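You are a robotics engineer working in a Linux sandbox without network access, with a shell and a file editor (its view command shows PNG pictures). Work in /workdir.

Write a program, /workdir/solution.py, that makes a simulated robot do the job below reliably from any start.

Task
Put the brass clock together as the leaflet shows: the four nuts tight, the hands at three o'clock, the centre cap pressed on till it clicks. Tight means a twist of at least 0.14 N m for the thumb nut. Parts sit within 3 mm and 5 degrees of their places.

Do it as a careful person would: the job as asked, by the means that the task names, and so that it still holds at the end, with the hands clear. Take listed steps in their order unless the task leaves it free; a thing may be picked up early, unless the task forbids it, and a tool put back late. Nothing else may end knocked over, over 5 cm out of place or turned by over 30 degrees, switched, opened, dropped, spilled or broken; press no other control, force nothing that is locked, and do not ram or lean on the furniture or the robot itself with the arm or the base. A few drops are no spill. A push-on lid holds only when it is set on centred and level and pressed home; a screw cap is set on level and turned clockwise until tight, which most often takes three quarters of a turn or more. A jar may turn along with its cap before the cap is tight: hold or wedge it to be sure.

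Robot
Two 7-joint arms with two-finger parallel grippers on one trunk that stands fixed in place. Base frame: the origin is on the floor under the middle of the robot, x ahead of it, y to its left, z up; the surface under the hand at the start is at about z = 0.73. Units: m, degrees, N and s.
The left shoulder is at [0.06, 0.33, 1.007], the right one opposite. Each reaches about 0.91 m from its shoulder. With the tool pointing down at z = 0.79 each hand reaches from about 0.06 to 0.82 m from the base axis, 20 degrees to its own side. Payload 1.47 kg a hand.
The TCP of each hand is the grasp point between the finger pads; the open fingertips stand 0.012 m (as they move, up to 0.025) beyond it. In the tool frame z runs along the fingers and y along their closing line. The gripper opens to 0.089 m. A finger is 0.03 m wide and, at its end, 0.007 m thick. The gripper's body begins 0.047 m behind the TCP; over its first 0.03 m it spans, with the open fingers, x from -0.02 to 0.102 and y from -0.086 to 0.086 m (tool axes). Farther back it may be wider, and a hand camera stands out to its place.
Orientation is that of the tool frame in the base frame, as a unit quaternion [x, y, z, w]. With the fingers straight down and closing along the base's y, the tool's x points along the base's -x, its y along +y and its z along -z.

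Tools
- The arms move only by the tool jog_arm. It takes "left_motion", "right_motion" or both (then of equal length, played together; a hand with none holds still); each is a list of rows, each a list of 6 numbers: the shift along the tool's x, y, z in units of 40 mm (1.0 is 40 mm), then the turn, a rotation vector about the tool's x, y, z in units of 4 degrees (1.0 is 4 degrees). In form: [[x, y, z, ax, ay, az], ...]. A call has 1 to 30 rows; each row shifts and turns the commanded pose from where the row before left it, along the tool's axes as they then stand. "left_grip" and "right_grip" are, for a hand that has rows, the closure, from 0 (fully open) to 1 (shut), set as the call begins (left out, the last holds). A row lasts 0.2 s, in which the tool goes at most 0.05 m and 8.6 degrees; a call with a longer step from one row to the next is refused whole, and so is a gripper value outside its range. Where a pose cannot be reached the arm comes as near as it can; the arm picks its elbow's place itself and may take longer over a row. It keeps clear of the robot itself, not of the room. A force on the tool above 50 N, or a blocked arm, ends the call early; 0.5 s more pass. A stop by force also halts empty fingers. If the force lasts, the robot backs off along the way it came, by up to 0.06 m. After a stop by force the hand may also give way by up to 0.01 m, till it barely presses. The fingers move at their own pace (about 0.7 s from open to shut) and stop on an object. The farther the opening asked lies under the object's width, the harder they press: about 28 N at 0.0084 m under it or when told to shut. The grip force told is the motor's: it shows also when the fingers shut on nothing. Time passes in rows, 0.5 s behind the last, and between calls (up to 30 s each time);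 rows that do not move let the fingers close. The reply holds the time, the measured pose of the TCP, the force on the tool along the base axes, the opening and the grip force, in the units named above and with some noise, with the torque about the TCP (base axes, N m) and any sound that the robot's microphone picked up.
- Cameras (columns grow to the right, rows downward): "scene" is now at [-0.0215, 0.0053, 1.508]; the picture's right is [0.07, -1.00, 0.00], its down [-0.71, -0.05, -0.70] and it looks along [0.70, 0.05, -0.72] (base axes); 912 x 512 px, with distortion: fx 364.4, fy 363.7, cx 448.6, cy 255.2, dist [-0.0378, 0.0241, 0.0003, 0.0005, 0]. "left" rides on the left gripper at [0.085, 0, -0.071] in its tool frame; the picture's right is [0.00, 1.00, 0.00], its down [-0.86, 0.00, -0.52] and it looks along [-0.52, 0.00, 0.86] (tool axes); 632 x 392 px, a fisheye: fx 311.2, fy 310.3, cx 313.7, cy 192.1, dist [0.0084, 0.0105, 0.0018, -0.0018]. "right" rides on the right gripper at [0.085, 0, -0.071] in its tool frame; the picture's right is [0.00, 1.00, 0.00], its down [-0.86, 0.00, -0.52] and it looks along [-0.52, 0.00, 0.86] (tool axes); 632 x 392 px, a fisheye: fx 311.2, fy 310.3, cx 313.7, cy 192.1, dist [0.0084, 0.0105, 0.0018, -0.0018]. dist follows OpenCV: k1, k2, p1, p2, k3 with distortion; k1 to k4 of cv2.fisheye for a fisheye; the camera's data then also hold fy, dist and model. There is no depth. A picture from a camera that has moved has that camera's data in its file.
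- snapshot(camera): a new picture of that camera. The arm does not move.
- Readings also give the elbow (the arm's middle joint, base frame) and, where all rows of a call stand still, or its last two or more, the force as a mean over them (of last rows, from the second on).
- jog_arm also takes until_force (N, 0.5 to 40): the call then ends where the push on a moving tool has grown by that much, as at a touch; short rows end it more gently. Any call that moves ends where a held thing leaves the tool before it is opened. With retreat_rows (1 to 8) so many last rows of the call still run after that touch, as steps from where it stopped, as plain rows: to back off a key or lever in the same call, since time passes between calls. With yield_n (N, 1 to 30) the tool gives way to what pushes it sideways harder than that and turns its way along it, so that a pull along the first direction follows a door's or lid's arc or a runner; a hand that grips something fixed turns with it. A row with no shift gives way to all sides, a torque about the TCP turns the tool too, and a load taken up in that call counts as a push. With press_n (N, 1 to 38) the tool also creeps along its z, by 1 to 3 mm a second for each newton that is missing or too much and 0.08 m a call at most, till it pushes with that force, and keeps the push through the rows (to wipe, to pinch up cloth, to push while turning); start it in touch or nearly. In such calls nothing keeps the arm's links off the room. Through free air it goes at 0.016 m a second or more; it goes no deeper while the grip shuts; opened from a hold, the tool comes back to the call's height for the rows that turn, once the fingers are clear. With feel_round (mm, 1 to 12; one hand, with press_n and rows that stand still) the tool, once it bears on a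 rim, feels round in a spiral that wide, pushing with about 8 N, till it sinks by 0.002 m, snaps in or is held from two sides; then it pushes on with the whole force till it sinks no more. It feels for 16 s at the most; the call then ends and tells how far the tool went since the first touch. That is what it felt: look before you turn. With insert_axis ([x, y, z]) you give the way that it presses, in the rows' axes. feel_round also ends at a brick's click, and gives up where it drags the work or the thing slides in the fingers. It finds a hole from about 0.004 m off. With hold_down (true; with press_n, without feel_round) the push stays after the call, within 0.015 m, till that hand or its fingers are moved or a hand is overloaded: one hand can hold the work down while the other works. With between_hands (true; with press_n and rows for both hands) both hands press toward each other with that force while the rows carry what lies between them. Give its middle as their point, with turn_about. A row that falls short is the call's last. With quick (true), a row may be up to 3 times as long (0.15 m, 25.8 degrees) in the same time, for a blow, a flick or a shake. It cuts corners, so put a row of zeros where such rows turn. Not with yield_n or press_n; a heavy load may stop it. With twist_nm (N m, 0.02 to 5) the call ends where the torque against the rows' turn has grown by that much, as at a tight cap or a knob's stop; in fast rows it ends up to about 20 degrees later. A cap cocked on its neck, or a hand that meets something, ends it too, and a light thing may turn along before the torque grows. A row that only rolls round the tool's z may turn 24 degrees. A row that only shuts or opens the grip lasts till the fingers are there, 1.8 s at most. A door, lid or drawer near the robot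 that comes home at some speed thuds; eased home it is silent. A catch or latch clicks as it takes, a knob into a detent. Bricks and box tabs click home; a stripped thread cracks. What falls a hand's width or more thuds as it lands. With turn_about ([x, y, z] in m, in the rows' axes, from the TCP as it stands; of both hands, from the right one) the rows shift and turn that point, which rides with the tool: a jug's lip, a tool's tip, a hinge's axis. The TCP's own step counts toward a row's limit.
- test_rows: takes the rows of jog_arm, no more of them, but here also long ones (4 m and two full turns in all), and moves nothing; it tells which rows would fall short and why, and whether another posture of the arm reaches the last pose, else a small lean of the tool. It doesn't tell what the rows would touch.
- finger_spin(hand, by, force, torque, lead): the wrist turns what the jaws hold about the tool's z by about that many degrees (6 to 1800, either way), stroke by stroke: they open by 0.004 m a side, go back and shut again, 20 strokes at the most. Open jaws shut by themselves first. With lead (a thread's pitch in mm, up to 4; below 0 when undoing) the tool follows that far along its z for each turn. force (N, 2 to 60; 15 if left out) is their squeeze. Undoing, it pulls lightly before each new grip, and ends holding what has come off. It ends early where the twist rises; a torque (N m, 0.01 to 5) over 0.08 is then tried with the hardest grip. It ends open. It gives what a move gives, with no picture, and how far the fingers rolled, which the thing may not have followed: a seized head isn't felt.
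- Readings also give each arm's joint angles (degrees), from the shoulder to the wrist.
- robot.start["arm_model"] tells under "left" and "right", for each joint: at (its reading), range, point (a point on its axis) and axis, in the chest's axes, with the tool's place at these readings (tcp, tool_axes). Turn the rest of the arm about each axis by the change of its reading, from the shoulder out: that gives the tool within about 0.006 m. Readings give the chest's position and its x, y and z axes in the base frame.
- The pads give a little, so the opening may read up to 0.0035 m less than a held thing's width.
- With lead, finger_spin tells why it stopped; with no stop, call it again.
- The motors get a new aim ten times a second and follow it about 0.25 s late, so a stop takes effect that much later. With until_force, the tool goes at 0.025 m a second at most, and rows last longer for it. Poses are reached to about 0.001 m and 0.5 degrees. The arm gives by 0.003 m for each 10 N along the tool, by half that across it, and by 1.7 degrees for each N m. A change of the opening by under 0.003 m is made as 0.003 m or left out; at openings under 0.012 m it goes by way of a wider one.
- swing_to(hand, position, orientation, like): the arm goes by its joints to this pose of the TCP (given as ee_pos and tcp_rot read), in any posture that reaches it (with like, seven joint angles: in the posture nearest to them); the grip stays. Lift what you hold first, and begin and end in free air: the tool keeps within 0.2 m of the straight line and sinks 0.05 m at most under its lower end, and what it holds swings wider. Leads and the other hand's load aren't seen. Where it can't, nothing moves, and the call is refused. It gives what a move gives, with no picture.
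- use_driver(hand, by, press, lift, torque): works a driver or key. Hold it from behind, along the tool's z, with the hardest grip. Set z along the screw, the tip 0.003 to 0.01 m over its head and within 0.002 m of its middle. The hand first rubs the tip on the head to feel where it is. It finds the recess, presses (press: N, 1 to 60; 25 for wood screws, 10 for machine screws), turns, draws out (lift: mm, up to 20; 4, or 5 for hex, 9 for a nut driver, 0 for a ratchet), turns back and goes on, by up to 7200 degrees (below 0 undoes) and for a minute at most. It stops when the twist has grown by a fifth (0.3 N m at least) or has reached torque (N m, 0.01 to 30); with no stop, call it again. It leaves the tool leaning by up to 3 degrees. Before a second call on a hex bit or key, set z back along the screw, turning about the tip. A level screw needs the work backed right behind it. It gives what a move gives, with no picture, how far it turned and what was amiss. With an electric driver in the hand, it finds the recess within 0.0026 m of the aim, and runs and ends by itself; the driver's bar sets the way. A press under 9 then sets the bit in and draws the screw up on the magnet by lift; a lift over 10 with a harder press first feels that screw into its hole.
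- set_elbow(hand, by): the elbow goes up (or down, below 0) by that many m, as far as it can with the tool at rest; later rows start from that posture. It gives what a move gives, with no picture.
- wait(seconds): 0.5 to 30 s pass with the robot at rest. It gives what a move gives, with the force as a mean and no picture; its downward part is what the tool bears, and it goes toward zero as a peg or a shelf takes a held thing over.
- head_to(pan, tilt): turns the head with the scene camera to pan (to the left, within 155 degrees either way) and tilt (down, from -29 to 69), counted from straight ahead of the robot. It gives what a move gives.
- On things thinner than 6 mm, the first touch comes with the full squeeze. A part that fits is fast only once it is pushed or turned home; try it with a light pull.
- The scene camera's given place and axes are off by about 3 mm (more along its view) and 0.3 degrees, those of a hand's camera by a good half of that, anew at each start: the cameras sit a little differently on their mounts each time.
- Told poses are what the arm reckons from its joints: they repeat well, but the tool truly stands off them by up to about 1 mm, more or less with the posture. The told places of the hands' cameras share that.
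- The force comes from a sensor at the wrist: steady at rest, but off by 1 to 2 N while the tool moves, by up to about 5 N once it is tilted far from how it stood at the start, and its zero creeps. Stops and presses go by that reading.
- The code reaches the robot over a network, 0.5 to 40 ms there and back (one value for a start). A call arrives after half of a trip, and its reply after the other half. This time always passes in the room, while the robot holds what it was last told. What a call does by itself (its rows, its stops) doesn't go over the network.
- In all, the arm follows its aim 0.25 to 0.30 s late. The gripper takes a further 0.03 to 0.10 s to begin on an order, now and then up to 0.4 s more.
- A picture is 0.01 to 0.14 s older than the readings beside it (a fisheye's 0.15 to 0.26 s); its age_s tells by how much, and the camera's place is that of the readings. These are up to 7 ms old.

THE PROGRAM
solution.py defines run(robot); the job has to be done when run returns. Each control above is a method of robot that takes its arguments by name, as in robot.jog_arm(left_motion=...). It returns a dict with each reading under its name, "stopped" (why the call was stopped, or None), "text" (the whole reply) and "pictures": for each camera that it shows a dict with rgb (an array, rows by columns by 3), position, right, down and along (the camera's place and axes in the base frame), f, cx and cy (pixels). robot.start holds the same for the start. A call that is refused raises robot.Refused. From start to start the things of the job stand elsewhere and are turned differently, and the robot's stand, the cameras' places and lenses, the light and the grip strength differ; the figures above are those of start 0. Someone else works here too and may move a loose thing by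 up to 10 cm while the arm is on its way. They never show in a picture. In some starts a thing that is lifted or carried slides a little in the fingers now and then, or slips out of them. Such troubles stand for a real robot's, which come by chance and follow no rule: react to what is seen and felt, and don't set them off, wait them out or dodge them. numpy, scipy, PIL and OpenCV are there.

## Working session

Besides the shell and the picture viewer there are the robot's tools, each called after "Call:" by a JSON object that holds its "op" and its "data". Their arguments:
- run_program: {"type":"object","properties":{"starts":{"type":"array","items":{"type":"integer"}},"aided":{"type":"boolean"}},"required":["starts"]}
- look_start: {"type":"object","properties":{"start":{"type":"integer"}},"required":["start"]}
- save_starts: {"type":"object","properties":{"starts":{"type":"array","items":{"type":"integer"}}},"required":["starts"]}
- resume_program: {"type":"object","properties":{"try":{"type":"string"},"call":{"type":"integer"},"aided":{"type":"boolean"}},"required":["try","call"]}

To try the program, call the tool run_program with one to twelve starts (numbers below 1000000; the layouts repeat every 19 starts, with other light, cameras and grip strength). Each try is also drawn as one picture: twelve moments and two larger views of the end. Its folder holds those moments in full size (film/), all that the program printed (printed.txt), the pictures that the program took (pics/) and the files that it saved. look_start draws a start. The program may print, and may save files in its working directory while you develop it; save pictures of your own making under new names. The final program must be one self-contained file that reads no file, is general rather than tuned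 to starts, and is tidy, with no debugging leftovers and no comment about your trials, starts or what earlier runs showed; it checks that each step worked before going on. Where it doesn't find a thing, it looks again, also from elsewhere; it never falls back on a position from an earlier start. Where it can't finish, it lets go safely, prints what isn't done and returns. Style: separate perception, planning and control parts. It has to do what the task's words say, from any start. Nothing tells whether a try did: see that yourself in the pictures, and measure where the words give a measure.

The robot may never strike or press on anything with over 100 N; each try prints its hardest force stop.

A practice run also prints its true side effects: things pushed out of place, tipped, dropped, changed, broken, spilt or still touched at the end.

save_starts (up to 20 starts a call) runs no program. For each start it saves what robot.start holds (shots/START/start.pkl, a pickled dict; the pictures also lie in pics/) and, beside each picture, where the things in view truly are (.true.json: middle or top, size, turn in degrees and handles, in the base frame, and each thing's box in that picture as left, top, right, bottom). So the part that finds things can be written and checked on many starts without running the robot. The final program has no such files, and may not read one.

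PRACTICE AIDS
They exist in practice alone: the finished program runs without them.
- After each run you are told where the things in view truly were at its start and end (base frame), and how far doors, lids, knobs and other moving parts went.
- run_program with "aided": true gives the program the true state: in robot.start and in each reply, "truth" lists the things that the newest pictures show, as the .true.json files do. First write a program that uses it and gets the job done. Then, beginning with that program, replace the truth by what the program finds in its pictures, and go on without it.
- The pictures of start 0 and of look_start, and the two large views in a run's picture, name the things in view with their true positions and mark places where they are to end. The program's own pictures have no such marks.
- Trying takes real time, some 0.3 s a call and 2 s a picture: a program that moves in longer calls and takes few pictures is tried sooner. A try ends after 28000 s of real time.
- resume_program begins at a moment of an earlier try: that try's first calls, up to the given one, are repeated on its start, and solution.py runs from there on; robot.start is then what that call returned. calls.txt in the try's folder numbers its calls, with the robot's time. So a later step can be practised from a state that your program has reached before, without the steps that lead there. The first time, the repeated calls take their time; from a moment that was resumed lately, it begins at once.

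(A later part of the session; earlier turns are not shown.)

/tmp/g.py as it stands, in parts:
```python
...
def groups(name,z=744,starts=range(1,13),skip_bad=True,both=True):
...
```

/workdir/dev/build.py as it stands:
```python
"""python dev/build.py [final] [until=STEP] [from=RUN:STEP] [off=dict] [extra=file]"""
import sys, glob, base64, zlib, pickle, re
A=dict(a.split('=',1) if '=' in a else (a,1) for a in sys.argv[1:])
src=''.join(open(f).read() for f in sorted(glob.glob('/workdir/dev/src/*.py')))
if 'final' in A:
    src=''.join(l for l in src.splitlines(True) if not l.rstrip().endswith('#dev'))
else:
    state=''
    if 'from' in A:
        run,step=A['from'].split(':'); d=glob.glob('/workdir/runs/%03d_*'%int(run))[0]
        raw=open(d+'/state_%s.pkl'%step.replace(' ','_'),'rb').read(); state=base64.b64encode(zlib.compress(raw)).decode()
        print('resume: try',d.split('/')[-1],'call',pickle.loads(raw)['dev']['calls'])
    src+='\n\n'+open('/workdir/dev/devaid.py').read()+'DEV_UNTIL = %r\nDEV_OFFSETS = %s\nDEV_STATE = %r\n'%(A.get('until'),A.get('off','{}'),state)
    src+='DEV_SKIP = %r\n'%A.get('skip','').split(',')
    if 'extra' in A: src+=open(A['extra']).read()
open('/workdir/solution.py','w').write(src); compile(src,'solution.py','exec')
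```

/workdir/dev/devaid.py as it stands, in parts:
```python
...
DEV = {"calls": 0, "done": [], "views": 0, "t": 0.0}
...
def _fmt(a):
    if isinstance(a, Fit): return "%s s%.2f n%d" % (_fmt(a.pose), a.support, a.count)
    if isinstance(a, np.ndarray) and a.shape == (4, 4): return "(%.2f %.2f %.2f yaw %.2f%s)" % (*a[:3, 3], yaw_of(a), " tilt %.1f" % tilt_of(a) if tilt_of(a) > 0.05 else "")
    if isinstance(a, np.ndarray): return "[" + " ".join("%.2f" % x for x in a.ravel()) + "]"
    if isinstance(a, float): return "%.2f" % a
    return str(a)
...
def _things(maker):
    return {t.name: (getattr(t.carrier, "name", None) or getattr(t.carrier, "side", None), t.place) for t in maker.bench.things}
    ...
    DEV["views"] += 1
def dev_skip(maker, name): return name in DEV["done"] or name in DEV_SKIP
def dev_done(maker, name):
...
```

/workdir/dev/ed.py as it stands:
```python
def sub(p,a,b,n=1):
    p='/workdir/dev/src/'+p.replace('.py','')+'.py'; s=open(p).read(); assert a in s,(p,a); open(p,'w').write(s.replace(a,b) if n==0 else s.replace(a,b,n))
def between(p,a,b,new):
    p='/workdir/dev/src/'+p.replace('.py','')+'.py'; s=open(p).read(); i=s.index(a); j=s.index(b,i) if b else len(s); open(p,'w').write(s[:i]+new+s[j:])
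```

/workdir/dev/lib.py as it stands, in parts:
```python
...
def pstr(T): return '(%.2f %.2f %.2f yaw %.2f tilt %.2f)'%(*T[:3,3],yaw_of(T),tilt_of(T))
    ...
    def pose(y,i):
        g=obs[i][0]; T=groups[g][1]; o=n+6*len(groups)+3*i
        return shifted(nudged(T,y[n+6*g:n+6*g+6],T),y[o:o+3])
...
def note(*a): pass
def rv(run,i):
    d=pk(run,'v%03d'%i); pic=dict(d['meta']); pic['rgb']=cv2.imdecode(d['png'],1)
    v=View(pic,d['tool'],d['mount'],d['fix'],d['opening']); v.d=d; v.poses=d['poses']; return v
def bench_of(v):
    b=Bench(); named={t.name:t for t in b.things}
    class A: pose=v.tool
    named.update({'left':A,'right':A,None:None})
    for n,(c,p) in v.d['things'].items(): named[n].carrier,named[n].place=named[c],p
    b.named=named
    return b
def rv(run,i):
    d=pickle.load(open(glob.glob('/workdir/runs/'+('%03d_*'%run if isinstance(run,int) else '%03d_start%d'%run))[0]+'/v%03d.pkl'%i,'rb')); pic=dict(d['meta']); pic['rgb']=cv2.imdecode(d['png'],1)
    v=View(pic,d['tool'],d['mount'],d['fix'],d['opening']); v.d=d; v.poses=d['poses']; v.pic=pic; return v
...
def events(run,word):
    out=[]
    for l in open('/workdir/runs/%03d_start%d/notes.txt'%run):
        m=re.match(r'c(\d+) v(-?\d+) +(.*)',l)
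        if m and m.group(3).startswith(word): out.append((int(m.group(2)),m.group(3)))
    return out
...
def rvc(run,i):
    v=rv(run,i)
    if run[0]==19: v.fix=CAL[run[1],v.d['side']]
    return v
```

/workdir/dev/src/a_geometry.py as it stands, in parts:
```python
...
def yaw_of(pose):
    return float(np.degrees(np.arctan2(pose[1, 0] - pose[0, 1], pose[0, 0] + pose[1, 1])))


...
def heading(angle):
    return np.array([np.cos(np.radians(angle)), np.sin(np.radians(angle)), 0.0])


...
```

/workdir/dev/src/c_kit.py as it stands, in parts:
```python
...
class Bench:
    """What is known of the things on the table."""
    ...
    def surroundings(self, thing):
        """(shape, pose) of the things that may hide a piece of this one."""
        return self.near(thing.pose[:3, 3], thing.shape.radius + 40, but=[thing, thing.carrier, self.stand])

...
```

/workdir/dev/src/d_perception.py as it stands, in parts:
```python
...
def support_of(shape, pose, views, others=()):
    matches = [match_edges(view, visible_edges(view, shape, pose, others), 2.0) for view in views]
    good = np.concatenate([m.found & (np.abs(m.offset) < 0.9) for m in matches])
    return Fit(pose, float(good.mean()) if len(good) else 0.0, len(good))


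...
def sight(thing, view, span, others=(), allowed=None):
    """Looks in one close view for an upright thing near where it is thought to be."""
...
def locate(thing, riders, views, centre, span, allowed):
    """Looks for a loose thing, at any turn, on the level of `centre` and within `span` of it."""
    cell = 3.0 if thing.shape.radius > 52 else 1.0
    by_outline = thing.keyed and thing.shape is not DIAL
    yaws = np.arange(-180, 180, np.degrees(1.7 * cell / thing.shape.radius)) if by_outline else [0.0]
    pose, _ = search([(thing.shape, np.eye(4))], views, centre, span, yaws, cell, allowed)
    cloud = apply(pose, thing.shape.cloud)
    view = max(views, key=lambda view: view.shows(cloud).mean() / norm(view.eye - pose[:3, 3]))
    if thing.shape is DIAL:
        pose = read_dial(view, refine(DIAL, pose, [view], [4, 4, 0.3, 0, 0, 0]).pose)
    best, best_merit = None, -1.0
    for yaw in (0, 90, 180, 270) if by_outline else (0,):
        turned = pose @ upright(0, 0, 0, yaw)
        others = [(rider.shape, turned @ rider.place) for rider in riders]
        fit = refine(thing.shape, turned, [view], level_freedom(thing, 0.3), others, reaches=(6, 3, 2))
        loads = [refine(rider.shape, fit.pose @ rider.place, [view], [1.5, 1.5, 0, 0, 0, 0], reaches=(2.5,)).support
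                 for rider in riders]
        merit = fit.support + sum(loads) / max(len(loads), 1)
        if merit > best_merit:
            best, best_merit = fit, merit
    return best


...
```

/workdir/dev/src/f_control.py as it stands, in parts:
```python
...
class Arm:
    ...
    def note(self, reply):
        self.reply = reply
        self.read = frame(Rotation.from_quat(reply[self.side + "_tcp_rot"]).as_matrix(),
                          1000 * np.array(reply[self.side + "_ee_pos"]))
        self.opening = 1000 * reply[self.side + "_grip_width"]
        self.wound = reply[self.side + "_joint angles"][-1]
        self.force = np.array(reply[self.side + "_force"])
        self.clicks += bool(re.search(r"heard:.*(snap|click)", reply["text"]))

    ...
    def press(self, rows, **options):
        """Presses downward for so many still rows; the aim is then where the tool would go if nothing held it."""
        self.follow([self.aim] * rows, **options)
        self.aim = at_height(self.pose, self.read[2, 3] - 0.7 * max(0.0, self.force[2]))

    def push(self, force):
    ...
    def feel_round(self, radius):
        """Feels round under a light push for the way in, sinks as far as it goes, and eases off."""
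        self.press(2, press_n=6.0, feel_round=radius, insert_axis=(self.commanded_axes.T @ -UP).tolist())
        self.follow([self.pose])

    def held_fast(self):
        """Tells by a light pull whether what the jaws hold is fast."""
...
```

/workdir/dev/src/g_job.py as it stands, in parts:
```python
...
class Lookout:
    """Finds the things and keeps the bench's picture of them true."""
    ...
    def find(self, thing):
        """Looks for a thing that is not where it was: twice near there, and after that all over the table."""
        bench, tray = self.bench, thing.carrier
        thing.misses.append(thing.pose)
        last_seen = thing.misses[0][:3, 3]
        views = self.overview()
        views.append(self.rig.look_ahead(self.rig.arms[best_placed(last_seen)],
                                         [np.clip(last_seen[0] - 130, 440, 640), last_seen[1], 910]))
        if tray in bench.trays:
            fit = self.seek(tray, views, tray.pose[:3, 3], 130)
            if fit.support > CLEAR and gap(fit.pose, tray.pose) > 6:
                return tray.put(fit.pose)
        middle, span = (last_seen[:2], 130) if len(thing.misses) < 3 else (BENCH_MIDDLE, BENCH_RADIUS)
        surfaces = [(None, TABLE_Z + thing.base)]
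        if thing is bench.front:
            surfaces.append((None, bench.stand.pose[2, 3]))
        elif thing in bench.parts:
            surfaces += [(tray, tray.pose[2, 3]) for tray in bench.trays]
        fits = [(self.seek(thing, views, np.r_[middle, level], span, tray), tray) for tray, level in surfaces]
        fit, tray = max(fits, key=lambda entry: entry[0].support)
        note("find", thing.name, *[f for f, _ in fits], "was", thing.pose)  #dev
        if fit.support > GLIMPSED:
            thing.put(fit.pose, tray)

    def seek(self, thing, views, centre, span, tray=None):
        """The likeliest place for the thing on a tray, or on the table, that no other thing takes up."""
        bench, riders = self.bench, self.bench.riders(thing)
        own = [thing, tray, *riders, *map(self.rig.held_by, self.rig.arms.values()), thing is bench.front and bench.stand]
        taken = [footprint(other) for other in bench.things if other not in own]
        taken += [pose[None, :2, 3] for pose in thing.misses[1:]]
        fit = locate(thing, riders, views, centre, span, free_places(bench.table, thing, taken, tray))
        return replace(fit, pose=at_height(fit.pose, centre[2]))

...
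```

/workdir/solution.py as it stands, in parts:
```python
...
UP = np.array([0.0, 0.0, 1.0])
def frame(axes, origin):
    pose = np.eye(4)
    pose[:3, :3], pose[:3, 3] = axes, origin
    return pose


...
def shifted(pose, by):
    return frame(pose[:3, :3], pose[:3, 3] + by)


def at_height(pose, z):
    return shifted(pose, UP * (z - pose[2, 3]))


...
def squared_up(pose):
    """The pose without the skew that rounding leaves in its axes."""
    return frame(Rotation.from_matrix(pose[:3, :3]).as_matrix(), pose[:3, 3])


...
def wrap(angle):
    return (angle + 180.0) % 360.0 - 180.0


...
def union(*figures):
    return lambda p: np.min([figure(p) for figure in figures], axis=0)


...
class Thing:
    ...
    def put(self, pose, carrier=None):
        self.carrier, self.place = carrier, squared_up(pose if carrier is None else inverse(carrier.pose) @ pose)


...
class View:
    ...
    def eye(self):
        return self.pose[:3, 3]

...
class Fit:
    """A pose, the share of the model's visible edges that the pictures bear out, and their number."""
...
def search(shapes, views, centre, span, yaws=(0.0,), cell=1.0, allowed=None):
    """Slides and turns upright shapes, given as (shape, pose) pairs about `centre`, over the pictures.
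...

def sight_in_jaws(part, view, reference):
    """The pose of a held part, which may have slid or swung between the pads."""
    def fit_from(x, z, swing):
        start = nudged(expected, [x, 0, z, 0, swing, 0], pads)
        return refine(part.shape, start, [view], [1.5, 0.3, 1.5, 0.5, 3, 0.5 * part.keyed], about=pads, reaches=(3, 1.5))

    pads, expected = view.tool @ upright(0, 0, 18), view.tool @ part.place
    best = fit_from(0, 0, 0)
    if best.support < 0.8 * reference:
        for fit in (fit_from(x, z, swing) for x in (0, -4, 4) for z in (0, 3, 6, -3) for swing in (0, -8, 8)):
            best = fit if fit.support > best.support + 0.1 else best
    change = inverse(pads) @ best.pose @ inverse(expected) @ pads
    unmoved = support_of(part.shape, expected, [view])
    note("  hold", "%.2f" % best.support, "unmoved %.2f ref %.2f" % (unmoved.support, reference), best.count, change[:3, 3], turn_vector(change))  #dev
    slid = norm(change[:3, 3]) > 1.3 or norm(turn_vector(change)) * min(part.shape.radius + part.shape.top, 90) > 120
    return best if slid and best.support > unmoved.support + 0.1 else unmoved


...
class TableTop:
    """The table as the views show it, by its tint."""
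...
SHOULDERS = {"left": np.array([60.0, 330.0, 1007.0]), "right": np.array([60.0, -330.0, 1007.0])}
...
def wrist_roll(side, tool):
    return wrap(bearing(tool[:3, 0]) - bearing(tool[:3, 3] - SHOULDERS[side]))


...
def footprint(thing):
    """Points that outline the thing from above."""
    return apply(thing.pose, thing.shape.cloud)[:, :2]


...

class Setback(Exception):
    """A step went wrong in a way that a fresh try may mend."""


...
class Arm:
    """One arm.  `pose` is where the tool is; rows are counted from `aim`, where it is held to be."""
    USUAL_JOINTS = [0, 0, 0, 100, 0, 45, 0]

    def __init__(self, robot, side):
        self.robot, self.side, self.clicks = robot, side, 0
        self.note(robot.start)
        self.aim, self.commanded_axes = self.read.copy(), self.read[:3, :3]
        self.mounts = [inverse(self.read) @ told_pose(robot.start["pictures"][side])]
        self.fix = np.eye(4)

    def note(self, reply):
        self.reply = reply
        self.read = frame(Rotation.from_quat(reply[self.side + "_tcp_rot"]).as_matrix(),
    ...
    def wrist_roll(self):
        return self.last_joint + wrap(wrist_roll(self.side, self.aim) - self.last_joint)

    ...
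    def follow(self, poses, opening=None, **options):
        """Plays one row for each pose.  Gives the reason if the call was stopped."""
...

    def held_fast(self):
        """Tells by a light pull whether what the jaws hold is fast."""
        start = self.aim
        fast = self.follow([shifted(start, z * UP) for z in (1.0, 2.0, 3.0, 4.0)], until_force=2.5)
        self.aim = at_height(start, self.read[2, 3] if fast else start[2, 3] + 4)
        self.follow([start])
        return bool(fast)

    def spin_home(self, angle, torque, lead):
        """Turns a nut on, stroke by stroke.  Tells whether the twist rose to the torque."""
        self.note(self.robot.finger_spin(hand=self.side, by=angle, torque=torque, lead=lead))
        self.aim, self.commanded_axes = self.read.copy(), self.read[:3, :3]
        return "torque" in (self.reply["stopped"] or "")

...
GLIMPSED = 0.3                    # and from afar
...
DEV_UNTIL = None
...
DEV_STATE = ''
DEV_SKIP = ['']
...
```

```bash
cd /workdir; cat > /tmp/a.py <<'E'
exec(open('/workdir/dev/lib.py').read())
for side in SHOULDERS:
    D=[]
    for s in (9,12,3):
        for l in open('/workdir/runs/019_start%d/log.txt'%s):
            m=re.search(side+r'_ee_pos: (\[.*?\]).*?'+side+r'_tcp_rot: (\[.*?\]).*?'+side+r'_joint angles: (\[.*?\])',l)
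            if m:
                p,q,j=[eval(x) for x in m.groups()]; T=frame(Rotation.from_quat(q).as_matrix(),1000*np.array(p)); D.append((wrist_roll(side,T),j[-1]))
    D=np.array(D[12:]); D=D[abs(D[:,0])>40]
    for sg in (1,-1): print(side,sg,len(D),np.percentile(abs(wrap(D[:,0]-sg*D[:,1])),[50,90,99]))
E
cat > /tmp/e.py <<'E'
exec(open('/workdir/dev/ed.py').read())
sub('f_control','''        self.wound = reply[self.side + "_joint angles"][-1]''','''        self.wound = reply[self.side + "_joint angles"][-1] * (1 if self.side == "right" else -1)''')
sub('f_control','''    """One arm.  `pose` is where the tool is; rows are counted from `aim`, where it is held to be."""''','''    """One arm.

    `pose` is where the tool is; rows are counted from `aim`, where it is held to be.
    `wound` is how far the wrist's last joint is turned clockwise.
    """''')
sub('f_control','''        self.aim = at_height(self.pose, self.read[2, 3] - 0.7 * max(0.0, self.force[2]))
''','''        self.aim = at_height(self.aim, self.read[2, 3] - GIVE * max(0.0, self.force[2]))
''')
sub('f_control','''        self.follow([self.pose])

''','''        self.aim = at_height(self.pose, self.aim[2, 3])
        self.follow([self.pose])

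''')
sub('f_control','''class Setback(''','''GIVE = 0.7                        # mm for each N by which a pressing tool stays behind its aim


class Setback(''')
between('f_control','    def held_fast','    def spin_home','''    def held_fast(self):
        """Tells by a light pull whether what the jaws hold is fast."""
        start, push = self.aim, max(0.0, self.force[2])
        fast = self.follow([shifted(start, z * UP) for z in np.arange(1, 6 + GIVE * push)], until_force=push + 2.5)
        self.aim = at_height(start, self.read[2, 3])
        return bool(fast) and self.read[2, 3] < start[2, 3] + 2.5

''')
sub('d_perception','def sight_in_jaws(part, view, reference):','def sight_in_jaws(part, view):')
sub('d_perception','0.8 * reference','0.8 * part.clarity')
sub('d_perception','unmoved.support, reference)','unmoved.support, part.clarity)')
sub('g_job','''        if fit.support > GLIMPSED:
            thing.put(fit.pose, tray)''','''        if fit.support > (CLEAR if thing in bench.parts else GLIMPSED):
            thing.put(fit.pose, tray)''')
sub('g_job','''        own = [thing, tray, *riders, *map(self.rig.held_by, self.rig.arms.values()), thing is bench.front and bench.stand]
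        taken = [footprint(other) for other in bench.things if other not in own]
''','''        own = [thing, tray, *riders] + [bench.stand] * (thing is bench.front)
        taken = [footprint(other) for other in bench.things if other not in own and not isinstance(other.carrier, Arm)]
''')
s=open('/workdir/dev/devaid.py').read()
i=s.index('def dev_skip'); 
s=s[:i]+'''def _key(name): return re.sub(r"^(put on the|screw on) ", "", name).replace(" ", "_")
def dev_steps(maker, steps):
    def wrapped(name, step):
        def call():
            step(); dev_done(maker, name)
        return call
    steps = [(n, wrapped(n, s)) for n, s in steps if n not in DEV["done"] and _key(n) not in DEV_SKIP]
    names = [_key(n) for n, _ in steps]
    return steps[:names.index(DEV_UNTIL) + 1] if DEV_UNTIL in names else steps
def dev_done(maker, name):
    DEV["done"].append(name)
    note("== done", name, "t=%.0f" % DEV["t"])
    state = {"dev": {k: DEV[k] for k in ("calls", "done", "views")}, "things": _things(maker), "seats": {t.name: t.seat for t in maker.bench.things}, "table": maker.bench.table.maps if maker.bench.table else None,
             "arms": {s: {k: v for k, v in vars(a).items() if k not in ("robot", "reply")} for s, a in maker.rig.arms.items()}}
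    pickle.dump(state, open("state_%s.pkl" % _key(name), "wb"))
def dev_restore(maker):
    DEV["maker"] = maker
    attempt = maker.attempt
    def guarded(step):
        try: return attempt(step)
        except Exception:
            import traceback; note("CRASH", traceback.format_exc()); raise
    maker.attempt = guarded
    if not DEV_STATE: return
    import zlib
    state = pickle.loads(zlib.decompress(base64.b64decode(DEV_STATE)))
    DEV.update(state["dev"]); DEV["calls"] += 1
    named = {t.name: t for t in maker.bench.things}; named.update(maker.rig.arms); named[None] = None
    for n, (c, p) in state["things"].items(): named[n].carrier, named[n].place = named[c], squared_up(p)
    if state["table"]: maker.bench.table = TableTop.__new__(TableTop); maker.bench.table.maps = state["table"]
    for s, v in state["arms"].items(): vars(maker.rig.arms[s]).update(v)
    for n, p in state.get("seats", {}).items(): named[n].seat = p
'''
open('/workdir/dev/devaid.py','w').write(s)
s=open('/workdir/dev/build.py').read()
s=s.replace("d=glob.glob('/workdir/runs/%03d_*'%int(run))[0]","d=glob.glob('/workdir/runs/%s*'%run)[0] if '_' not in run else '/workdir/runs/'+run").replace("DEV_OFFSETS = %s\\n","").replace("A.get('off','{}'),","")
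open('/workdir/dev/build.py','w').write(s)
E
python /tmp/e.py; python /tmp/a.py; python dev/build.py; python -m pyflakes solution.py 2>&1 | head
```

```text
left 1 71 [ 0.82 15.47 17.09]
left -1 71 [148.24 156.68 179.87]
right 1 110 [ 97.68 124.44 163.67]
right -1 110 [ 4.63 13.06 28.56]
python3.13: No module named pyflakes
```

```bash
cd /workdir; cat > /tmp/a.py <<'E'
exec(open('/workdir/dev/lib.py').read())
from multiprocessing import Pool
import time
class FakeRig:
    def __init__(s,b): s.bench=b
def survey(s):
    b=Bench(); L=Lookout(FakeRig(b)); vs=[rv((19,s),i) for i in range(3)]
    def ov(): b.table=TableTop(vs); return vs
    L.overview=ov; out=[]
    global note
    note=lambda *a: out.append('%s %.0f %.0f %.0f s%.2f'%(a[1][:5],*a[2].pose[:2,3],yaw_of(a[2].pose),a[2].support))
    t=time.time(); L.survey(); return '%d %.0fs '%(s,time.time()-t)+' | '.join(out)
def over(s):
    out=[]; rng=np.random.default_rng(s)
    for i,l in events((19,s),'take'):
        m=re.match(r'take (.*?) (left|right) .* s([\d.]+) n',l)
        if float(m.group(3))<0.5: continue
        v=rvc((19,s),i); b=bench_of(v); p=b.named[m.group(1)]
        f=sight(p,v,12,b.surroundings(p)); fs=[]
        if p.shape.radius<60:
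            z=p.pose[2,3]; c=p.pose
            for k in range(3):
                p.put(shifted(c,rng.uniform(28,70)*heading(rng.uniform(0,360)))); 
                g=sight(p,v,12,b.surroundings(p)); fs.append((g.support,g.count))
        out.append((re.sub(r' \d','',p.name),f.support,fs))
    return out
with Pool(6) as P:
    for r in P.map(survey,range(1,13)): print(r)
    R=sum(P.map(over,[3,4,6,7,9,10,11,12]),[])
for n in dict.fromkeys(r[0] for r in R):
    print(n,np.sort([r[1] for r in R if r[0]==n])[:5],'false',sorted([(round(a,2),c) for r in R if r[0]==n for a,c in r[2]])[-4:])
E
nproc; time python /tmp/a.py
```

```text
2
1 27s wheel 667 320 8 s1.00 | fitti 617 -247 -9 s1.00 | back  786 59 12 s0.86 | front 821 -126 2 s0.84 | dial 817 -296 4 s0.88 | cap 653 -30 -0 s0.82
2 27s wheel 666 336 2 s0.95 | fitti 607 -211 8 s0.71 | back  776 77 2 s0.81 | front 805 -139 9 s0.78 | dial 867 -321 -46 s0.79 | cap 644 99 0 s0.86
3 27s wheel 660 321 -3 s1.00 | fitti 594 -234 -3 s0.99 | back  749 65 -9 s0.77 | front 748 -139 -1 s0.89 | dial 800 -342 -19 s0.87 | cap 589 39 0 s0.69
4 27s wheel 689 330 -29 s0.99 | fitti 641 -222 0 s0.67 | back  797 46 3 s0.85 | front 805 -132 -2 s0.89 | dial 850 -305 0 s0.90 | cap 622 72 -0 s0.73
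5 27s wheel 710 329 29 s1.00 | fitti 617 -232 -6 s0.91 | back  702 40 10 s0.84 | front 776 -131 0 s0.89 | dial 834 -304 -12 s0.87 | cap 590 50 -0 s0.78
6 27s wheel 719 347 -26 s0.76 | fitti 609 -211 -0 s0.99 | back  690 59 -2 s0.83 | front 774 -133 10 s0.85 | dial 838 -341 -54 s0.89 | cap 585 63 0 s0.79
7 25s wheel 645 334 -2 s1.00 | fitti 613 -218 7 s0.99 | back  723 62 -17 s0.76 | front 778 -118 1 s0.81 | dial 816 -262 3 s0.87 | cap 545 -35 0 s0.69
8 25s wheel 675 334 2 s0.94 | fitti 625 -202 1 s1.00 | back  734 81 4 s0.84 | front 794 -135 3 s0.83 | dial 764 -301 -11 s0.88 | cap 603 85 0 s0.83
9 25s wheel 633 312 7 s0.99 | fitti 633 -212 3 s0.99 | back  693 42 -4 s0.81 | front 814 -138 4 s0.81 | dial 775 -313 -7 s0.86 | cap 583 39 -0 s0.84
10 25s wheel 745 344 -32 s0.58 | fitti 618 -254 -3 s0.99 | back  728 60 -16 s0.78 | front 784 -123 -2 s0.84 | dial 765 -297 13 s0.86 | cap 656 -62 -0 s0.80
11 25s wheel 662 318 5 s0.80 | fitti 612 -225 -1 s1.00 | back  704 43 -9 s0.90 | front 818 -140 6 s0.83 | dial 768 -310 16 s0.88 | cap 563 26 0 s0.84
12 25s wheel 682 309 4 s0.56 | fitti 619 -196 1 s0.98 | back  791 41 14 s0.84 | front 770 -144 4 s0.86 | dial 861 -294 5 s0.83 | cap 601 -30 0 s0.74
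cap [0.63 0.7  0.71 0.72 0.74] false [(0.29, 48), (0.71, 7), (0.71, 17), (1.0, 4)]
back plate [0.87 0.89 0.9  0.9  0.9 ] false []
anchor [0.87 0.88 0.88 0.88 0.91] false [(0.19, 170), (0.19, 177), (0.27, 172), (0.29, 172)]
escape wheel [0.68 0.69 0.72 0.72 0.73] false [(0.3, 100), (0.38, 104), (0.4, 98), (0.45, 98)]
barrel [0.85 0.85 0.86 0.86 0.91] false [(0.24, 184), (0.24, 200), (0.26, 192), (0.31, 197)]
large wheel [0.79 0.86 0.88 0.9  0.9 ] false [(0.23, 159), (0.27, 146), (0.3, 159), (0.31, 159)]
medium wheel [0.8  0.81 0.81 0.83 0.83] false [(0.22, 139), (0.27, 139), (0.29, 139), (0.39, 139)]
pillar [0.5  0.89 0.9  0.91 0.93] false [(0.97, 60), (0.97, 62), (1.0, 46), (1.0, 63)]
front plate [0.98 0.99 0.99 0.99 0.99] false []
nut [0.8  0.81 0.84 0.85 0.85] false [(0.86, 71), (0.93, 55), (0.93, 60), (0.95, 55)]
dial [0.94 0.95 0.96 0.97 0.97] false [(0.17, 370), (0.17, 370), (0.18, 354), (0.21, 365)]
hour wheel [0.89 0.92 0.94 0.94 0.95] false [(0.17, 109), (0.17, 109), (0.22, 109), (0.23, 109)]
hour hand [0.93 0.94 0.94 0.94 0.94] false [(0.22, 83), (0.24, 71), (0.32, 72), (0.79, 56)]
minute hand [0.91 0.94 0.94 0.94 0.95] false [(0.35, 109), (0.36, 109), (0.36, 109), (0.41, 109)]
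real	1m13.722s
user	2m19.974s
sys	0m4.072s
```

```bash
cd /workdir; cat > /tmp/e.py <<'E'
exec(open('/workdir/dev/ed.py').read())
sub('d_perception','float(good.mean()) if len(good) else 0.0, len(good))','float(good.sum() / max(len(good), 25)), len(good))')
E
python /tmp/e.py; grep -h "survey wheel\|survey fitt" runs/019_start{10,12,6,4,2}/notes.txt; grep -n "SETBACK\|find" runs/019_start5/notes.txt | grep -i "nut" | head -4;  cat > /tmp/a.py <<'E'
exec(open('/workdir/dev/lib.py').read())
import time
class FakeRig:
    def __init__(s,b,v): s.bench=b; s.v=v; s.arms={'left':0,'right':0}
    def look_ahead(s,a,p): return s.v
def note(*a): print('   ',*[pstr(x.pose)+' s%.2f n%d'%(x.support,x.count) if isinstance(x,Fit) else pstr(x) if isinstance(x,np.ndarray) else x for x in a])
for run,name,ids,near,miss in (((19,12),'nut 3',(76,77,78),75,0),((19,12),'nut 3',(76,77,78),75,2),((19,11),'nut 1',(77,78,79),76,0)):
    vs=[rvc(run,i) for i in ids]; b=bench_of(rvc(run,near if run[1]==12 else 74)); th=b.named[name]
    L=Lookout(FakeRig(b,rvc(run,near)))
    def ov(): b.table=TableTop(vs); return list(vs)
    L.overview=ov; th.misses=[th.pose]*miss
    t=time.time(); L.find(th); print(run,name,getattr(th.carrier,'name',None),pstr(th.pose),'%.0fs'%(time.time()-t))
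E
python /tmp/a.py
```

```text
c9 v2 survey wheel tray (745.20 344.21 743.75 yaw -31.94) s0.57 n173
c9 v2 survey fittings tray (617.61 -253.50 744.26 yaw -3.36) s0.99 n156
c9 v2 survey wheel tray (681.72 309.01 743.64 yaw 4.05) s0.57 n182
c9 v2 survey fittings tray (618.63 -196.01 743.08 yaw 0.94) s0.98 n161
c9 v2 survey wheel tray (719.10 346.88 743.10 yaw -26.10) s0.77 n182
c9 v2 survey fittings tray (609.25 -210.90 743.03 yaw -0.11) s0.99 n158
c9 v2 survey wheel tray (688.88 329.80 745.21 yaw -28.55) s0.98 n187
c9 v2 survey fittings tray (641.31 -222.00 743.26 yaw 0.31) s0.67 n165
c9 v2 survey wheel tray (665.59 335.71 742.40 yaw 1.60) s0.95 n187
c9 v2 survey fittings tray (606.90 -210.64 743.47 yaw 7.81) s0.71 n153
206:c801 v149 SETBACK the jaws did not close on the nut 2
208:c808 v150 SETBACK the nut 2 is not where it was
210:c823 v153 find nut 2 (688.54 82.52 730.01 yaw -0.00) s0.53 n75 was (594.19 -161.87 743.04 yaw -5.85)
211:c823 v153 SETBACK no arm can carry the nut 2
    find nut 3 (547.43 -109.26 730.00 yaw 0.00 tilt 0.00) s0.07 n74 (589.56 -175.85 743.64 yaw 0.00 tilt 0.00) s0.04 n73 (585.42 -105.41 743.08 yaw -0.00 tilt 0.00) s0.85 n73 was (587.99 -175.44 743.08 yaw 0.94 tilt 0.00)
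(19, 12) nut 3 fittings tray (585.42 -105.41 743.08 yaw -0.00 tilt 0.00) 1s
    find nut 3 (682.25 93.91 730.00 yaw 0.00 tilt 0.00) s0.41 n74 (612.95 187.14 743.64 yaw 0.00 tilt 0.00) s0.44 n75 (585.41 -105.41 743.08 yaw -0.00 tilt 0.00) s0.85 n73 was (587.99 -175.44 743.08 yaw 0.94 tilt 0.00)
(19, 12) nut 3 fittings tray (585.41 -105.41 743.08 yaw -0.00 tilt 0.00) 8s
    find nut 1 (536.53 -44.89 730.00 yaw -0.00 tilt 0.00) s0.30 n66 (583.77 -111.71 742.45 yaw -0.00 tilt 0.00) s0.96 n74 (583.97 -111.93 743.15 yaw -0.00 tilt 0.00) s0.96 n74 was (583.79 -112.12 743.15 yaw -0.78 tilt 0.00)
(19, 11) nut 1 wheel tray (583.77 -111.71 742.45 yaw -0.00 tilt 0.00) 1s
```

```bash
cd /workdir; cat > /tmp/e.py <<'E'
exec(open('/workdir/dev/ed.py').read())
sub('d_perception','''    pose, _ = search([(thing.shape, np.eye(4))], views, centre, span, yaws, cell, allowed)
    cloud''','''    pose, score = search([(thing.shape, np.eye(4))], views, centre, span, yaws, cell, allowed)
    if score <= 0:
        return Fit(pose, 0.0, 0)
    cloud''')
E
python /tmp/e.py; cat > dev/lint.py <<'E'
"""undefined globals / attributes, unused names in solution.py"""
import ast,builtins,dis,re,sys
src=open('/workdir/solution.py').read(); ns={}; code=compile(src,'s','exec'); exec(code,ns)
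def walk(c):
    yield c
    for k in c.co_consts:
        if hasattr(k,'co_code'): yield from walk(k)
for c in walk(code):
    for i in dis.get_instructions(c):
        if i.opname=='LOAD_GLOBAL' and i.argval not in ns and not hasattr(builtins,i.argval): print('undefined',i.argval,'in',c.co_name)
t=ast.parse(src); import numpy as np, cv2, scipy.spatial, scipy.fft
defined={n.name for n in ast.walk(t) if isinstance(n,(ast.FunctionDef,ast.ClassDef))}|{n.attr for n in ast.walk(t) if isinstance(n,ast.Attribute) and isinstance(n.ctx,ast.Store)}|{n.id for n in ast.walk(t) if isinstance(n,ast.Name) and isinstance(n.ctx,ast.Store)}
known=set().union(*map(dir,(np,np.ndarray,np.linalg,cv2,list,dict,str,set,re,scipy.fft,scipy.spatial.cKDTree,ns['Rotation'],np.add)))
print('unknown attrs',sorted({n.attr for n in ast.walk(t) if isinstance(n,ast.Attribute)}-defined-known))
used={n.attr for n in ast.walk(t) if isinstance(n,ast.Attribute) and isinstance(n.ctx,ast.Load)}|{n.id for n in ast.walk(t) if isinstance(n,ast.Name) and isinstance(n.ctx,ast.Load)}
imports={a.asname or a.name for n in ast.walk(t) if isinstance(n,(ast.Import,ast.ImportFrom)) for a in n.names}
print('unused',sorted((defined|imports)-used))
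print('lines',src.count('\n'),'long',sum(len(l)>125 for l in src.split('\n')))
E
python dev/build.py final; python dev/lint.py; python dev/build.py
```

```text
unknown attrs ['Refused', 'finger_spin', 'jog_arm', 'snapshot', 'swing_to', 'wait']
unused ['_', 'run', 'tilt_of']
lines 1848 long 13
```

Call:
{"op": "run_program", "data": {"starts": [0,13,14], "aided": true}}

```text
start 0: the program ran to its end; ended at 1644 s after 734 calls; force stops 0; side effects: none; picture: runs/021_start0/film.png
truly, at the start (base frame, m): clock back plate middle [0.798, 0.038, 0.783], turned -108.0 degrees; spring barrel middle [0.72, 0.416, 0.767], turned -77.0 degrees; escape wheel middle [0.65, 0.308, 0.767], turned -77.0 degrees; clock anchor middle [0.63, 0.392, 0.767], turned -77.0 degrees; large clock wheel middle [0.741, 0.324, 0.767], turned -77.0 degrees; medium clock wheel middle [0.761, 0.241, 0.767], turned -77.0 degrees; hour wheel middle [0.668, 0.23, 0.752], turned -77.0 degrees; clock pillar middle [0.651, -0.107, 0.767], turned -95.0 degrees; clock pillar middle [0.647, -0.152, 0.767], turned -95.0 degrees; clock pillar middle [0.644, -0.196, 0.767], turned -95.0 degrees; clock pillar middle [0.64, -0.241, 0.767], turned -95.0 degrees; hour hand middle [0.616, -0.288, 0.748], turned -95.0 degrees; minute hand middle [0.62, -0.33, 0.748], turned -95.0 degrees; clock front plate middle [0.798, -0.14, 0.752], turned -90.0 degrees; clock dial middle [0.824, -0.324, 0.739], turned -110.0 degrees; thumb nut middle [0.593, -0.102, 0.75], turned -95.0 degrees
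truly, at the end (base frame, m): clock back plate middle [0.616, 0.019, 0.783], turned -90.0 degrees; spring barrel middle [0.577, 0.036, 0.769], turned -121.0 degrees; escape wheel middle [0.642, 0.009, 0.769], turned -85.0 degrees; clock anchor middle [0.65, 0.037, 0.769], turned -106.0 degrees; large clock wheel middle [0.608, 0.019, 0.769], turned -99.0 degrees; medium clock wheel middle [0.621, -0.011, 0.769], turned -115.0 degrees; hour wheel middle [0.609, 0.019, 0.803], turned -22.0 degrees; clock pillar middle [0.671, 0.076, 0.769], turned -83.0 degrees; clock pillar middle [0.67, -0.04, 0.769], turned -84.0 degrees; clock pillar middle [0.547, 0.077, 0.769], turned -68.0 degrees; clock pillar middle [0.546, -0.039, 0.769], turned -84.0 degrees; hour hand middle [0.608, 0.004, 0.815], turned -180.0 degrees; minute hand middle [0.63, 0.019, 0.823], turned -90.0 degrees; clock front plate middle [0.616, 0.019, 0.796], turned -90.0 degrees; clock dial middle [0.609, 0.019, 0.8], turned -90.0 degrees; thumb nut middle [0.67, 0.077, 0.801], turned -100.0 degrees
The clock is together.

start 13: the program ran to its end; ended at 1373 s after 567 calls; force stops 0; side effects: none; picture: runs/021_start13/film.png
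truly, at the start (base frame, m): clock back plate middle [0.8, 0.061, 0.783], turned -102.0 degrees; spring barrel middle [0.758, 0.388, 0.767], turned -93.0 degrees; escape wheel middle [0.661, 0.303, 0.767], turned -93.0 degrees; clock anchor middle [0.665, 0.389, 0.767], turned -93.0 degrees; large clock wheel middle [0.753, 0.293, 0.767], turned -93.0 degrees; medium clock wheel middle [0.749, 0.208, 0.767], turned -93.0 degrees; hour wheel middle [0.657, 0.223, 0.752], turned -93.0 degrees; clock pillar middle [0.639, -0.123, 0.767], turned -92.0 degrees; clock pillar middle [0.638, -0.168, 0.767], turned -92.0 degrees; clock pillar middle [0.636, -0.213, 0.767], turned -92.0 degrees; clock pillar middle [0.634, -0.258, 0.767], turned -92.0 degrees; hour hand middle [0.613, -0.306, 0.748], turned -92.0 degrees; minute hand middle [0.618, -0.347, 0.748], turned -92.0 degrees; clock front plate middle [0.827, -0.143, 0.752], turned -94.0 degrees; clock dial middle [0.781, -0.341, 0.739], turned -115.0 degrees; thumb nut middle [0.581, -0.121, 0.75], turned -92.0 degrees
truly, at the end (base frame, m): clock back plate middle [0.618, 0.003, 0.783], turned -86.0 degrees; spring barrel middle [0.578, 0.019, 0.769], turned -116.0 degrees; escape wheel middle [0.644, -0.004, 0.769], turned -116.0 degrees; clock anchor middle [0.651, 0.024, 0.769], turned -102.0 degrees; large clock wheel middle [0.61, 0.003, 0.769], turned -121.0 degrees; medium clock wheel middle [0.625, -0.027, 0.769], turned -115.0 degrees; hour wheel middle [0.657, 0.223, 0.752], turned -93.0 degrees; clock pillar middle [0.669, 0.065, 0.769], turned -80.0 degrees; clock pillar middle [0.676, -0.051, 0.769], turned -76.0 degrees; clock pillar middle [0.544, 0.056, 0.769], turned -65.0 degrees; clock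 pillar middle [0.552, -0.058, 0.769], turned -75.0 degrees; hour hand middle [0.613, -0.306, 0.748], turned -92.0 degrees; minute hand middle [0.618, -0.347, 0.748], turned -92.0 degrees; clock front plate middle [0.618, 0.003, 0.796], turned -86.0 degrees; clock dial middle [0.781, -0.341, 0.739], turned -115.0 degrees; thumb nut middle [0.668, 0.065, 0.801], turned -89.0 degrees
Setback: the right arm fell short of its target
Setback: the right arm fell short of its target
Setback: the right arm fell short of its target
Setback: the right arm fell short of its target
Setback: the right arm fell short of its target
Setback: the right arm fell short of its target
Not done: put on the dial; put on the hour wheel; put on the hour hand; put on the minute hand; set the hands to three o'clock; press the cap on; check the hands

start 14: the program ran to its end; ended at 1838 s after 861 calls; force stops 0; side effects: none; picture: runs/021_start14/film.png
truly, at the start (base frame, m): clock back plate middle [0.713, 0.075, 0.783], turned -86.0 degrees; spring barrel middle [0.775, 0.424, 0.767], turned -77.0 degrees; escape wheel middle [0.705, 0.315, 0.767], turned -77.0 degrees; clock anchor middle [0.685, 0.4, 0.767], turned -77.0 degrees; large clock wheel middle [0.797, 0.331, 0.767], turned -77.0 degrees; medium clock wheel middle [0.816, 0.249, 0.767], turned -77.0 degrees; hour wheel middle [0.723, 0.237, 0.752], turned -77.0 degrees; clock pillar middle [0.662, -0.141, 0.767], turned -94.0 degrees; clock pillar middle [0.658, -0.186, 0.767], turned -94.0 degrees; clock pillar middle [0.655, -0.23, 0.767], turned -94.0 degrees; clock pillar middle [0.652, -0.275, 0.767], turned -94.0 degrees; hour hand middle [0.628, -0.323, 0.748], turned -94.0 degrees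; minute hand middle [0.631, -0.364, 0.748], turned -94.0 degrees; clock front plate middle [0.822, -0.132, 0.752], turned -93.0 degrees; clock dial middle [0.768, -0.306, 0.739], turned -102.0 degrees; thumb nut middle [0.604, -0.136, 0.75], turned -94.0 degrees
truly, at the end (base frame, m): clock back plate middle [0.612, 0.017, 0.783], turned -87.0 degrees; spring barrel middle [0.572, 0.033, 0.769], turned -118.0 degrees; escape wheel middle [0.638, 0.01, 0.769], turned -97.0 degrees; clock anchor middle [0.646, 0.038, 0.769], turned -101.0 degrees; large clock wheel middle [0.604, 0.017, 0.769], turned -95.0 degrees; medium clock wheel middle [0.618, -0.012, 0.769], turned -144.0 degrees; hour wheel middle [0.604, 0.017, 0.803], turned -23.0 degrees; clock pillar middle [0.664, 0.078, 0.769], turned -80.0 degrees; clock pillar middle [0.669, -0.038, 0.769], turned -77.0 degrees; clock pillar middle [0.539, 0.073, 0.769], turned -63.0 degrees; clock pillar middle [0.545, -0.043, 0.769], turned -80.0 degrees; hour hand middle [0.604, 0.002, 0.815], turned -180.0 degrees; minute hand middle [0.625, 0.018, 0.823], turned -87.0 degrees; clock front plate middle [0.611, 0.018, 0.796], turned -87.0 degrees; clock dial middle [0.603, 0.018, 0.8], turned -88.0 degrees; thumb nut middle [0.663, 0.078, 0.801], turned -14.0 degrees
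Setback: what the left hand held has slipped out
Setback: what the left hand held has slipped out
Setback: the right arm fell short of its target
Setback: what the right hand held has slipped out
The clock is together.
```

```bash
cd /workdir; grep -n -B4 -A2 "SETBACK" runs/021_start13/notes.txt | cut -c1-170 | head -20; grep -B3 -A3 "SETBACK" runs/021_start14/notes.txt | cut -c1-170; grep -hE "thread|spin|FEEL|turn |led|cap top" runs/021_start{0,14}/notes.txt | cut -c1-200 | sed "s/'head pan[^']*', //"
```

```text
197-c540 v84   spin [0.68 -1.39 30.00] [-0.80 1.70 2.70] -10.50 32.40 ['fingers rolled: 787.0', 'strokes: 7', 'stopped: the twist at the wrist rose to the torque asked fo
198-c547 v85   clock (610.79 3.41 745.42 yaw 3.71) s0.79 n396 [0.16 -1.00 -0.58]
199-c547 v85   seated 0.93 74 (0.19 0.15 -0.04 yaw -0.00)
200-c547 v85 == done screw on nut 4 t=1348
201:c548 v85 SETBACK the right arm fell short of its target
202:c551 v85 SETBACK the right arm fell short of its target
203:c554 v85 SETBACK the right arm fell short of its target
204:c557 v85 SETBACK the right arm fell short of its target
205:c560 v85 SETBACK the right arm fell short of its target
206:c563 v85 SETBACK the right arm fell short of its target
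207-c567 v85 END ['put on the dial']
c137 v23 take barrel left yaw 13 lean 6 (775.74 423.89 743.96 yaw 12.96) s0.91 n200 [1.13 -0.29 -0.04]
c145 v24   gripped w 10.1 off [0.35 0.11 0.39] F [0.30 0.00 0.20] (776.00 423.77 744.00 yaw 12.96) s0.81 n118 moved [0.26 -0.11 -0.00]
c145 v24   in hand [-0.13 -0.01 15.46] plan [0.00 0.00 15.83]
c147 v24 SETBACK what the left hand held has slipped out
c148 v24 LOST barrel (775.15 423.20 852.41 yaw 12.98 tilt 0.1)
c154 v26 take barrel left yaw 13 lean 6 (775.64 423.75 743.88 yaw 12.96) s0.89 n200 [-0.10 -0.13 -0.12]
c162 v27   gripped w 10.1 off [0.75 -0.06 0.35] F [0.70 0.20 0.70] (775.71 423.91 743.96 yaw 12.96) s0.82 n117 moved [0.07 0.16 -0.04]
--
c183 v31 take large wheel left yaw -2 lean 12 (797.05 331.47 744.03 yaw 12.96) s0.92 n159 [1.14 -0.12 0.03]
c191 v32   gripped w 9.5 off [-0.11 0.11 -0.32] F [0.60 0.20 0.50] (796.36 331.47 743.95 yaw 12.96) s0.73 n98 moved [-0.69 -0.00 -0.05]
c191 v32   in hand [-0.54 -0.04 20.03] plan [0.00 -0.00 19.81]
c192 v32 SETBACK what the left hand held has slipped out
c193 v32 LOST large wheel (796.65 331.31 771.80 yaw 13.00 tilt 0.2)
c202 v34 take large wheel left yaw -2 lean 12 (795.75 331.98 744.09 yaw 12.96) s0.92 n159 [-1.30 0.50 0.09]
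c210 v35   gripped w 9.2 off [0.22 -0.50 -0.55] F [0.40 0.20 0.50] (796.04 332.38 743.92 yaw 12.96) s0.82 n100 moved [0.29 0.41 -0.08]
--
c271 v45   in hand [-0.23 -0.02 14.67] plan [0.00 0.00 14.28]
c276 v46   hold 0.63 unmoved 0.20 ref 0.88 63 [-1.00 0.05 5.91] [-0.15 8.92 -0.01]
c276 v46   clock (607.09 19.91 746.02 yaw 1.54) s0.70 n349 [-1.05 -0.48 0.02]
c277 v46 SETBACK the right arm fell short of its target
c283 v47   hold 0.95 unmoved 0.37 ref 0.88 62 [0.10 -0.02 5.01] [0.16 -9.31 -0.01]
c283 v47   clock (607.17 19.92 745.97 yaw 1.24) s0.70 n368 [0.08 0.01 -0.03]
c287 v48   hold 0.95 unmoved 0.94 ref 0.88 62 [-0.59 -0.00 0.72] [0.04 0.15 0.00]
--
c551 v88   hold 0.90 unmoved 0.16 ref 0.95 67 [-0.10 -0.01 2.72] [0.05 -0.95 0.00]
c551 v88   clock (604.07 18.13 745.69 yaw 1.76) s0.67 n664 [-0.00 0.25 -0.31]
c555 v88   sink 3.00 [0.54 -0.21 6.43] F [0.30 0.60 0.30]
c556 v88 SETBACK what the right hand held has slipped out
c558 v88 LOST nut 3 (539.69 75.44 803.33 yaw 162.74 tilt 1.9)
c565 v90   clock (604.01 18.03 745.61 yaw 1.75) s0.68 n458 [-0.06 -0.11 -0.39]
c565 v90   seated 0.61 74 (-0.01 -0.11 6.03 yaw -0.00)
c252 v42   FEEL [-2.46 1.25 -0.56] [-0.20 0.00 0.60]
c352 v59   turn anchor 0.77 159 (0.44 -0.10 0.12 yaw -1.24)
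c413 v68   thread  True [-0.72 0.19 -1.50] [-2.10 0.80 -1.70] 142.60
c416 v68   spin [0.42 1.23 28.60] [-0.50 0.40 0.00] 145.00 33.30 ['fingers rolled: 1080.0', 'strokes: 7']
c417 v68   spin [0.42 0.43 25.70] [-0.10 0.20 -0.30] -49.90 32.60 ['fingers rolled: 799.0', 'strokes: 8', 'stopped: the twist at the wrist rose to the torque asked for']
c453 v73   thread  True [-0.33 0.49 -1.30] [-0.10 -0.40 -0.90] 143.40
c456 v73   spin [-0.77 -0.51 31.30] [-0.10 -0.40 -0.10] 144.60 32.90 ['fingers rolled: 1080.0', 'strokes: 7']
c457 v73   spin [-0.57 -0.61 29.10] [-0.40 -0.70 -0.10] 8.20 32.90 ['fingers rolled: 794.0', 'strokes: 7', 'stopped: the twist at the wrist rose to the torque asked for']
c491 v78   thread  True [-1.14 -0.50 -0.10] [-1.40 -0.80 -2.70] 141.60
c494 v78   spin [-1.31 -0.45 30.40] [-0.30 -1.00 0.00] 142.80 33.70 ['fingers rolled: 1080.0', 'strokes: 7']
c495 v78   spin [-1.11 -1.05 29.10] [-0.50 -0.60 0.00] -19.00 32.90 ['fingers rolled: 777.0', 'strokes: 7', 'stopped: the twist at the wrist rose to the torque asked for']
c529 v83   thread  True [-0.26 -0.11 0.00] [-1.70 -1.40 -1.30] 144.00
c532 v83   spin [-0.18 -1.89 31.30] [-0.70 -0.50 -0.30] 142.50 32.60 ['fingers rolled: 1080.0', 'strokes: 7']
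c533 v83   spin [0.62 -1.79 29.90] [-0.90 -0.70 -0.20] -5.70 32.60 ['fingers rolled: 787.0', 'strokes: 7', 'stopped: the twist at the wrist rose to the torque asked for']
c601 v94   FEEL [-0.92 0.26 33.68] [0.50 0.10 0.10]
c607 v95   FEEL [0.41 0.68 0.07] [0.20 0.20 0.60]
c644 v101   FEEL [-0.63 -0.23 -0.03] [-0.70 -0.80 -0.40]
c682 v108   turn hour hand 0.95 43 (-0.15 -0.03 0.01 yaw 0.29)
c682 v108   turn minute hand 0.70 109 (-0.01 0.01 0.03 yaw -0.02)
c722 v114   cap top True [0.34 -0.37 3.40]
c730 v115   turn hour hand 0.95 43 (-0.14 0.08 0.02 yaw -0.10)
c730 v115   turn minute hand 0.79 68 (-0.01 0.10 0.06 yaw -0.58)
c296 v49   FEEL [0.48 -0.15 0.67] [0.30 0.30 -0.60]
c389 v65   FEEL [0.19 -0.17 -0.60] [-0.80 -1.40 0.10]
c400 v67   turn anchor 0.86 163 (-0.16 0.17 -0.08 yaw 1.14)
c480 v78   thread  True [-0.40 -0.11 -0.90] [-0.90 -0.50 -1.90] 143.80
c483 v78   spin [0.69 -0.37 31.30] [0.50 -0.20 0.30] 145.00 32.80 ['fingers rolled: 1080.0', 'strokes: 7']
c484 v78   spin [-0.11 -0.37 30.10] [0.10 -0.10 0.40] 5.30 33.60 ['fingers rolled: 792.0', 'strokes: 7', 'stopped: the twist at the wrist rose to the torque asked for']
c520 v83   thread  True [0.23 -0.98 1.60] [1.50 -1.60 -4.00] 142.60
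c523 v83   spin [0.23 -0.30 31.00] [0.20 0.30 -0.30] 143.00 32.80 ['fingers rolled: 1080.0', 'strokes: 7']
c524 v83   spin [-0.27 -0.00 25.90] [0.20 -0.10 -0.40] -45.90 33.30 ['fingers rolled: 803.0', 'strokes: 8', 'stopped: the twist at the wrist rose to the torque asked for']
c577 v91   spin [0.47 -0.24 29.10] [0.70 -0.10 0.60] 163.30 32.80 ['fingers rolled: 1080.0', 'strokes: 7']
c578 v91   spin [0.07 -0.94 25.90] [0.40 -0.20 0.70] 163.10 32.80 ['fingers rolled: 1080.0', 'strokes: 7']
c579 v91   spin [-0.23 -0.84 25.60] [0.30 0.00 0.90] 18.90 33.30 ['fingers rolled: 17.0', 'strokes: 2', 'stopped: the twist at the wrist rose to the torque asked for']
c615 v96   thread  True [0.31 -0.31 0.00] [-0.10 0.00 -0.30] 143.60
c618 v96   spin [0.60 -0.50 30.50] [0.60 -0.10 0.00] 140.30 33.60 ['fingers rolled: 1080.0', 'strokes: 7']
c619 v96   spin [0.70 -1.00 25.70] [-0.30 -0.10 -0.20] -7.00 33.30 ['fingers rolled: 787.0', 'strokes: 7', 'stopped: the twist at the wrist rose to the torque asked for']
c686 v107   FEEL [-0.49 -1.22 -1.48] [0.30 0.60 0.40]
c723 v113   FEEL [0.40 -1.10 -0.68] [-0.60 0.10 0.50]
c762 v120   turn hour hand 0.95 43 (-0.13 0.17 -0.02 yaw 24.84)
c762 v120   turn minute hand 0.76 109 (0.04 -0.39 -0.12 yaw -0.08)
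c774 v121   led -25.64 11.20 [0.50 0.40 0.50] None
c779 v122   turn hour hand 0.95 43 (0.16 0.16 0.01 yaw 17.47)
c779 v122   turn minute hand 0.73 109 (0.41 -0.30 -0.18 yaw -9.32)
c789 v123   led -18.27 10.90 [0.30 0.80 0.10] None
c794 v124   turn hour hand 0.95 43 (0.30 0.28 -0.03 yaw -2.02)
c794 v124   turn minute hand 0.76 109 (0.29 -0.36 -0.26 yaw -28.43)
c804 v125   led 29.23 2.80 [0.00 0.40 0.20] None
c809 v126   turn hour hand 0.95 43 (0.31 0.25 -0.04 yaw -2.00)
c809 v126   turn minute hand 0.72 109 (0.32 -0.34 -0.19 yaw 0.19)
c849 v132   cap top True [0.75 0.45 3.10]
c857 v133   turn hour hand 0.91 43 (0.34 0.38 -0.09 yaw -2.07)
c857 v133   turn minute hand 0.75 68 (-0.02 -0.26 -0.06 yaw -0.12)
```

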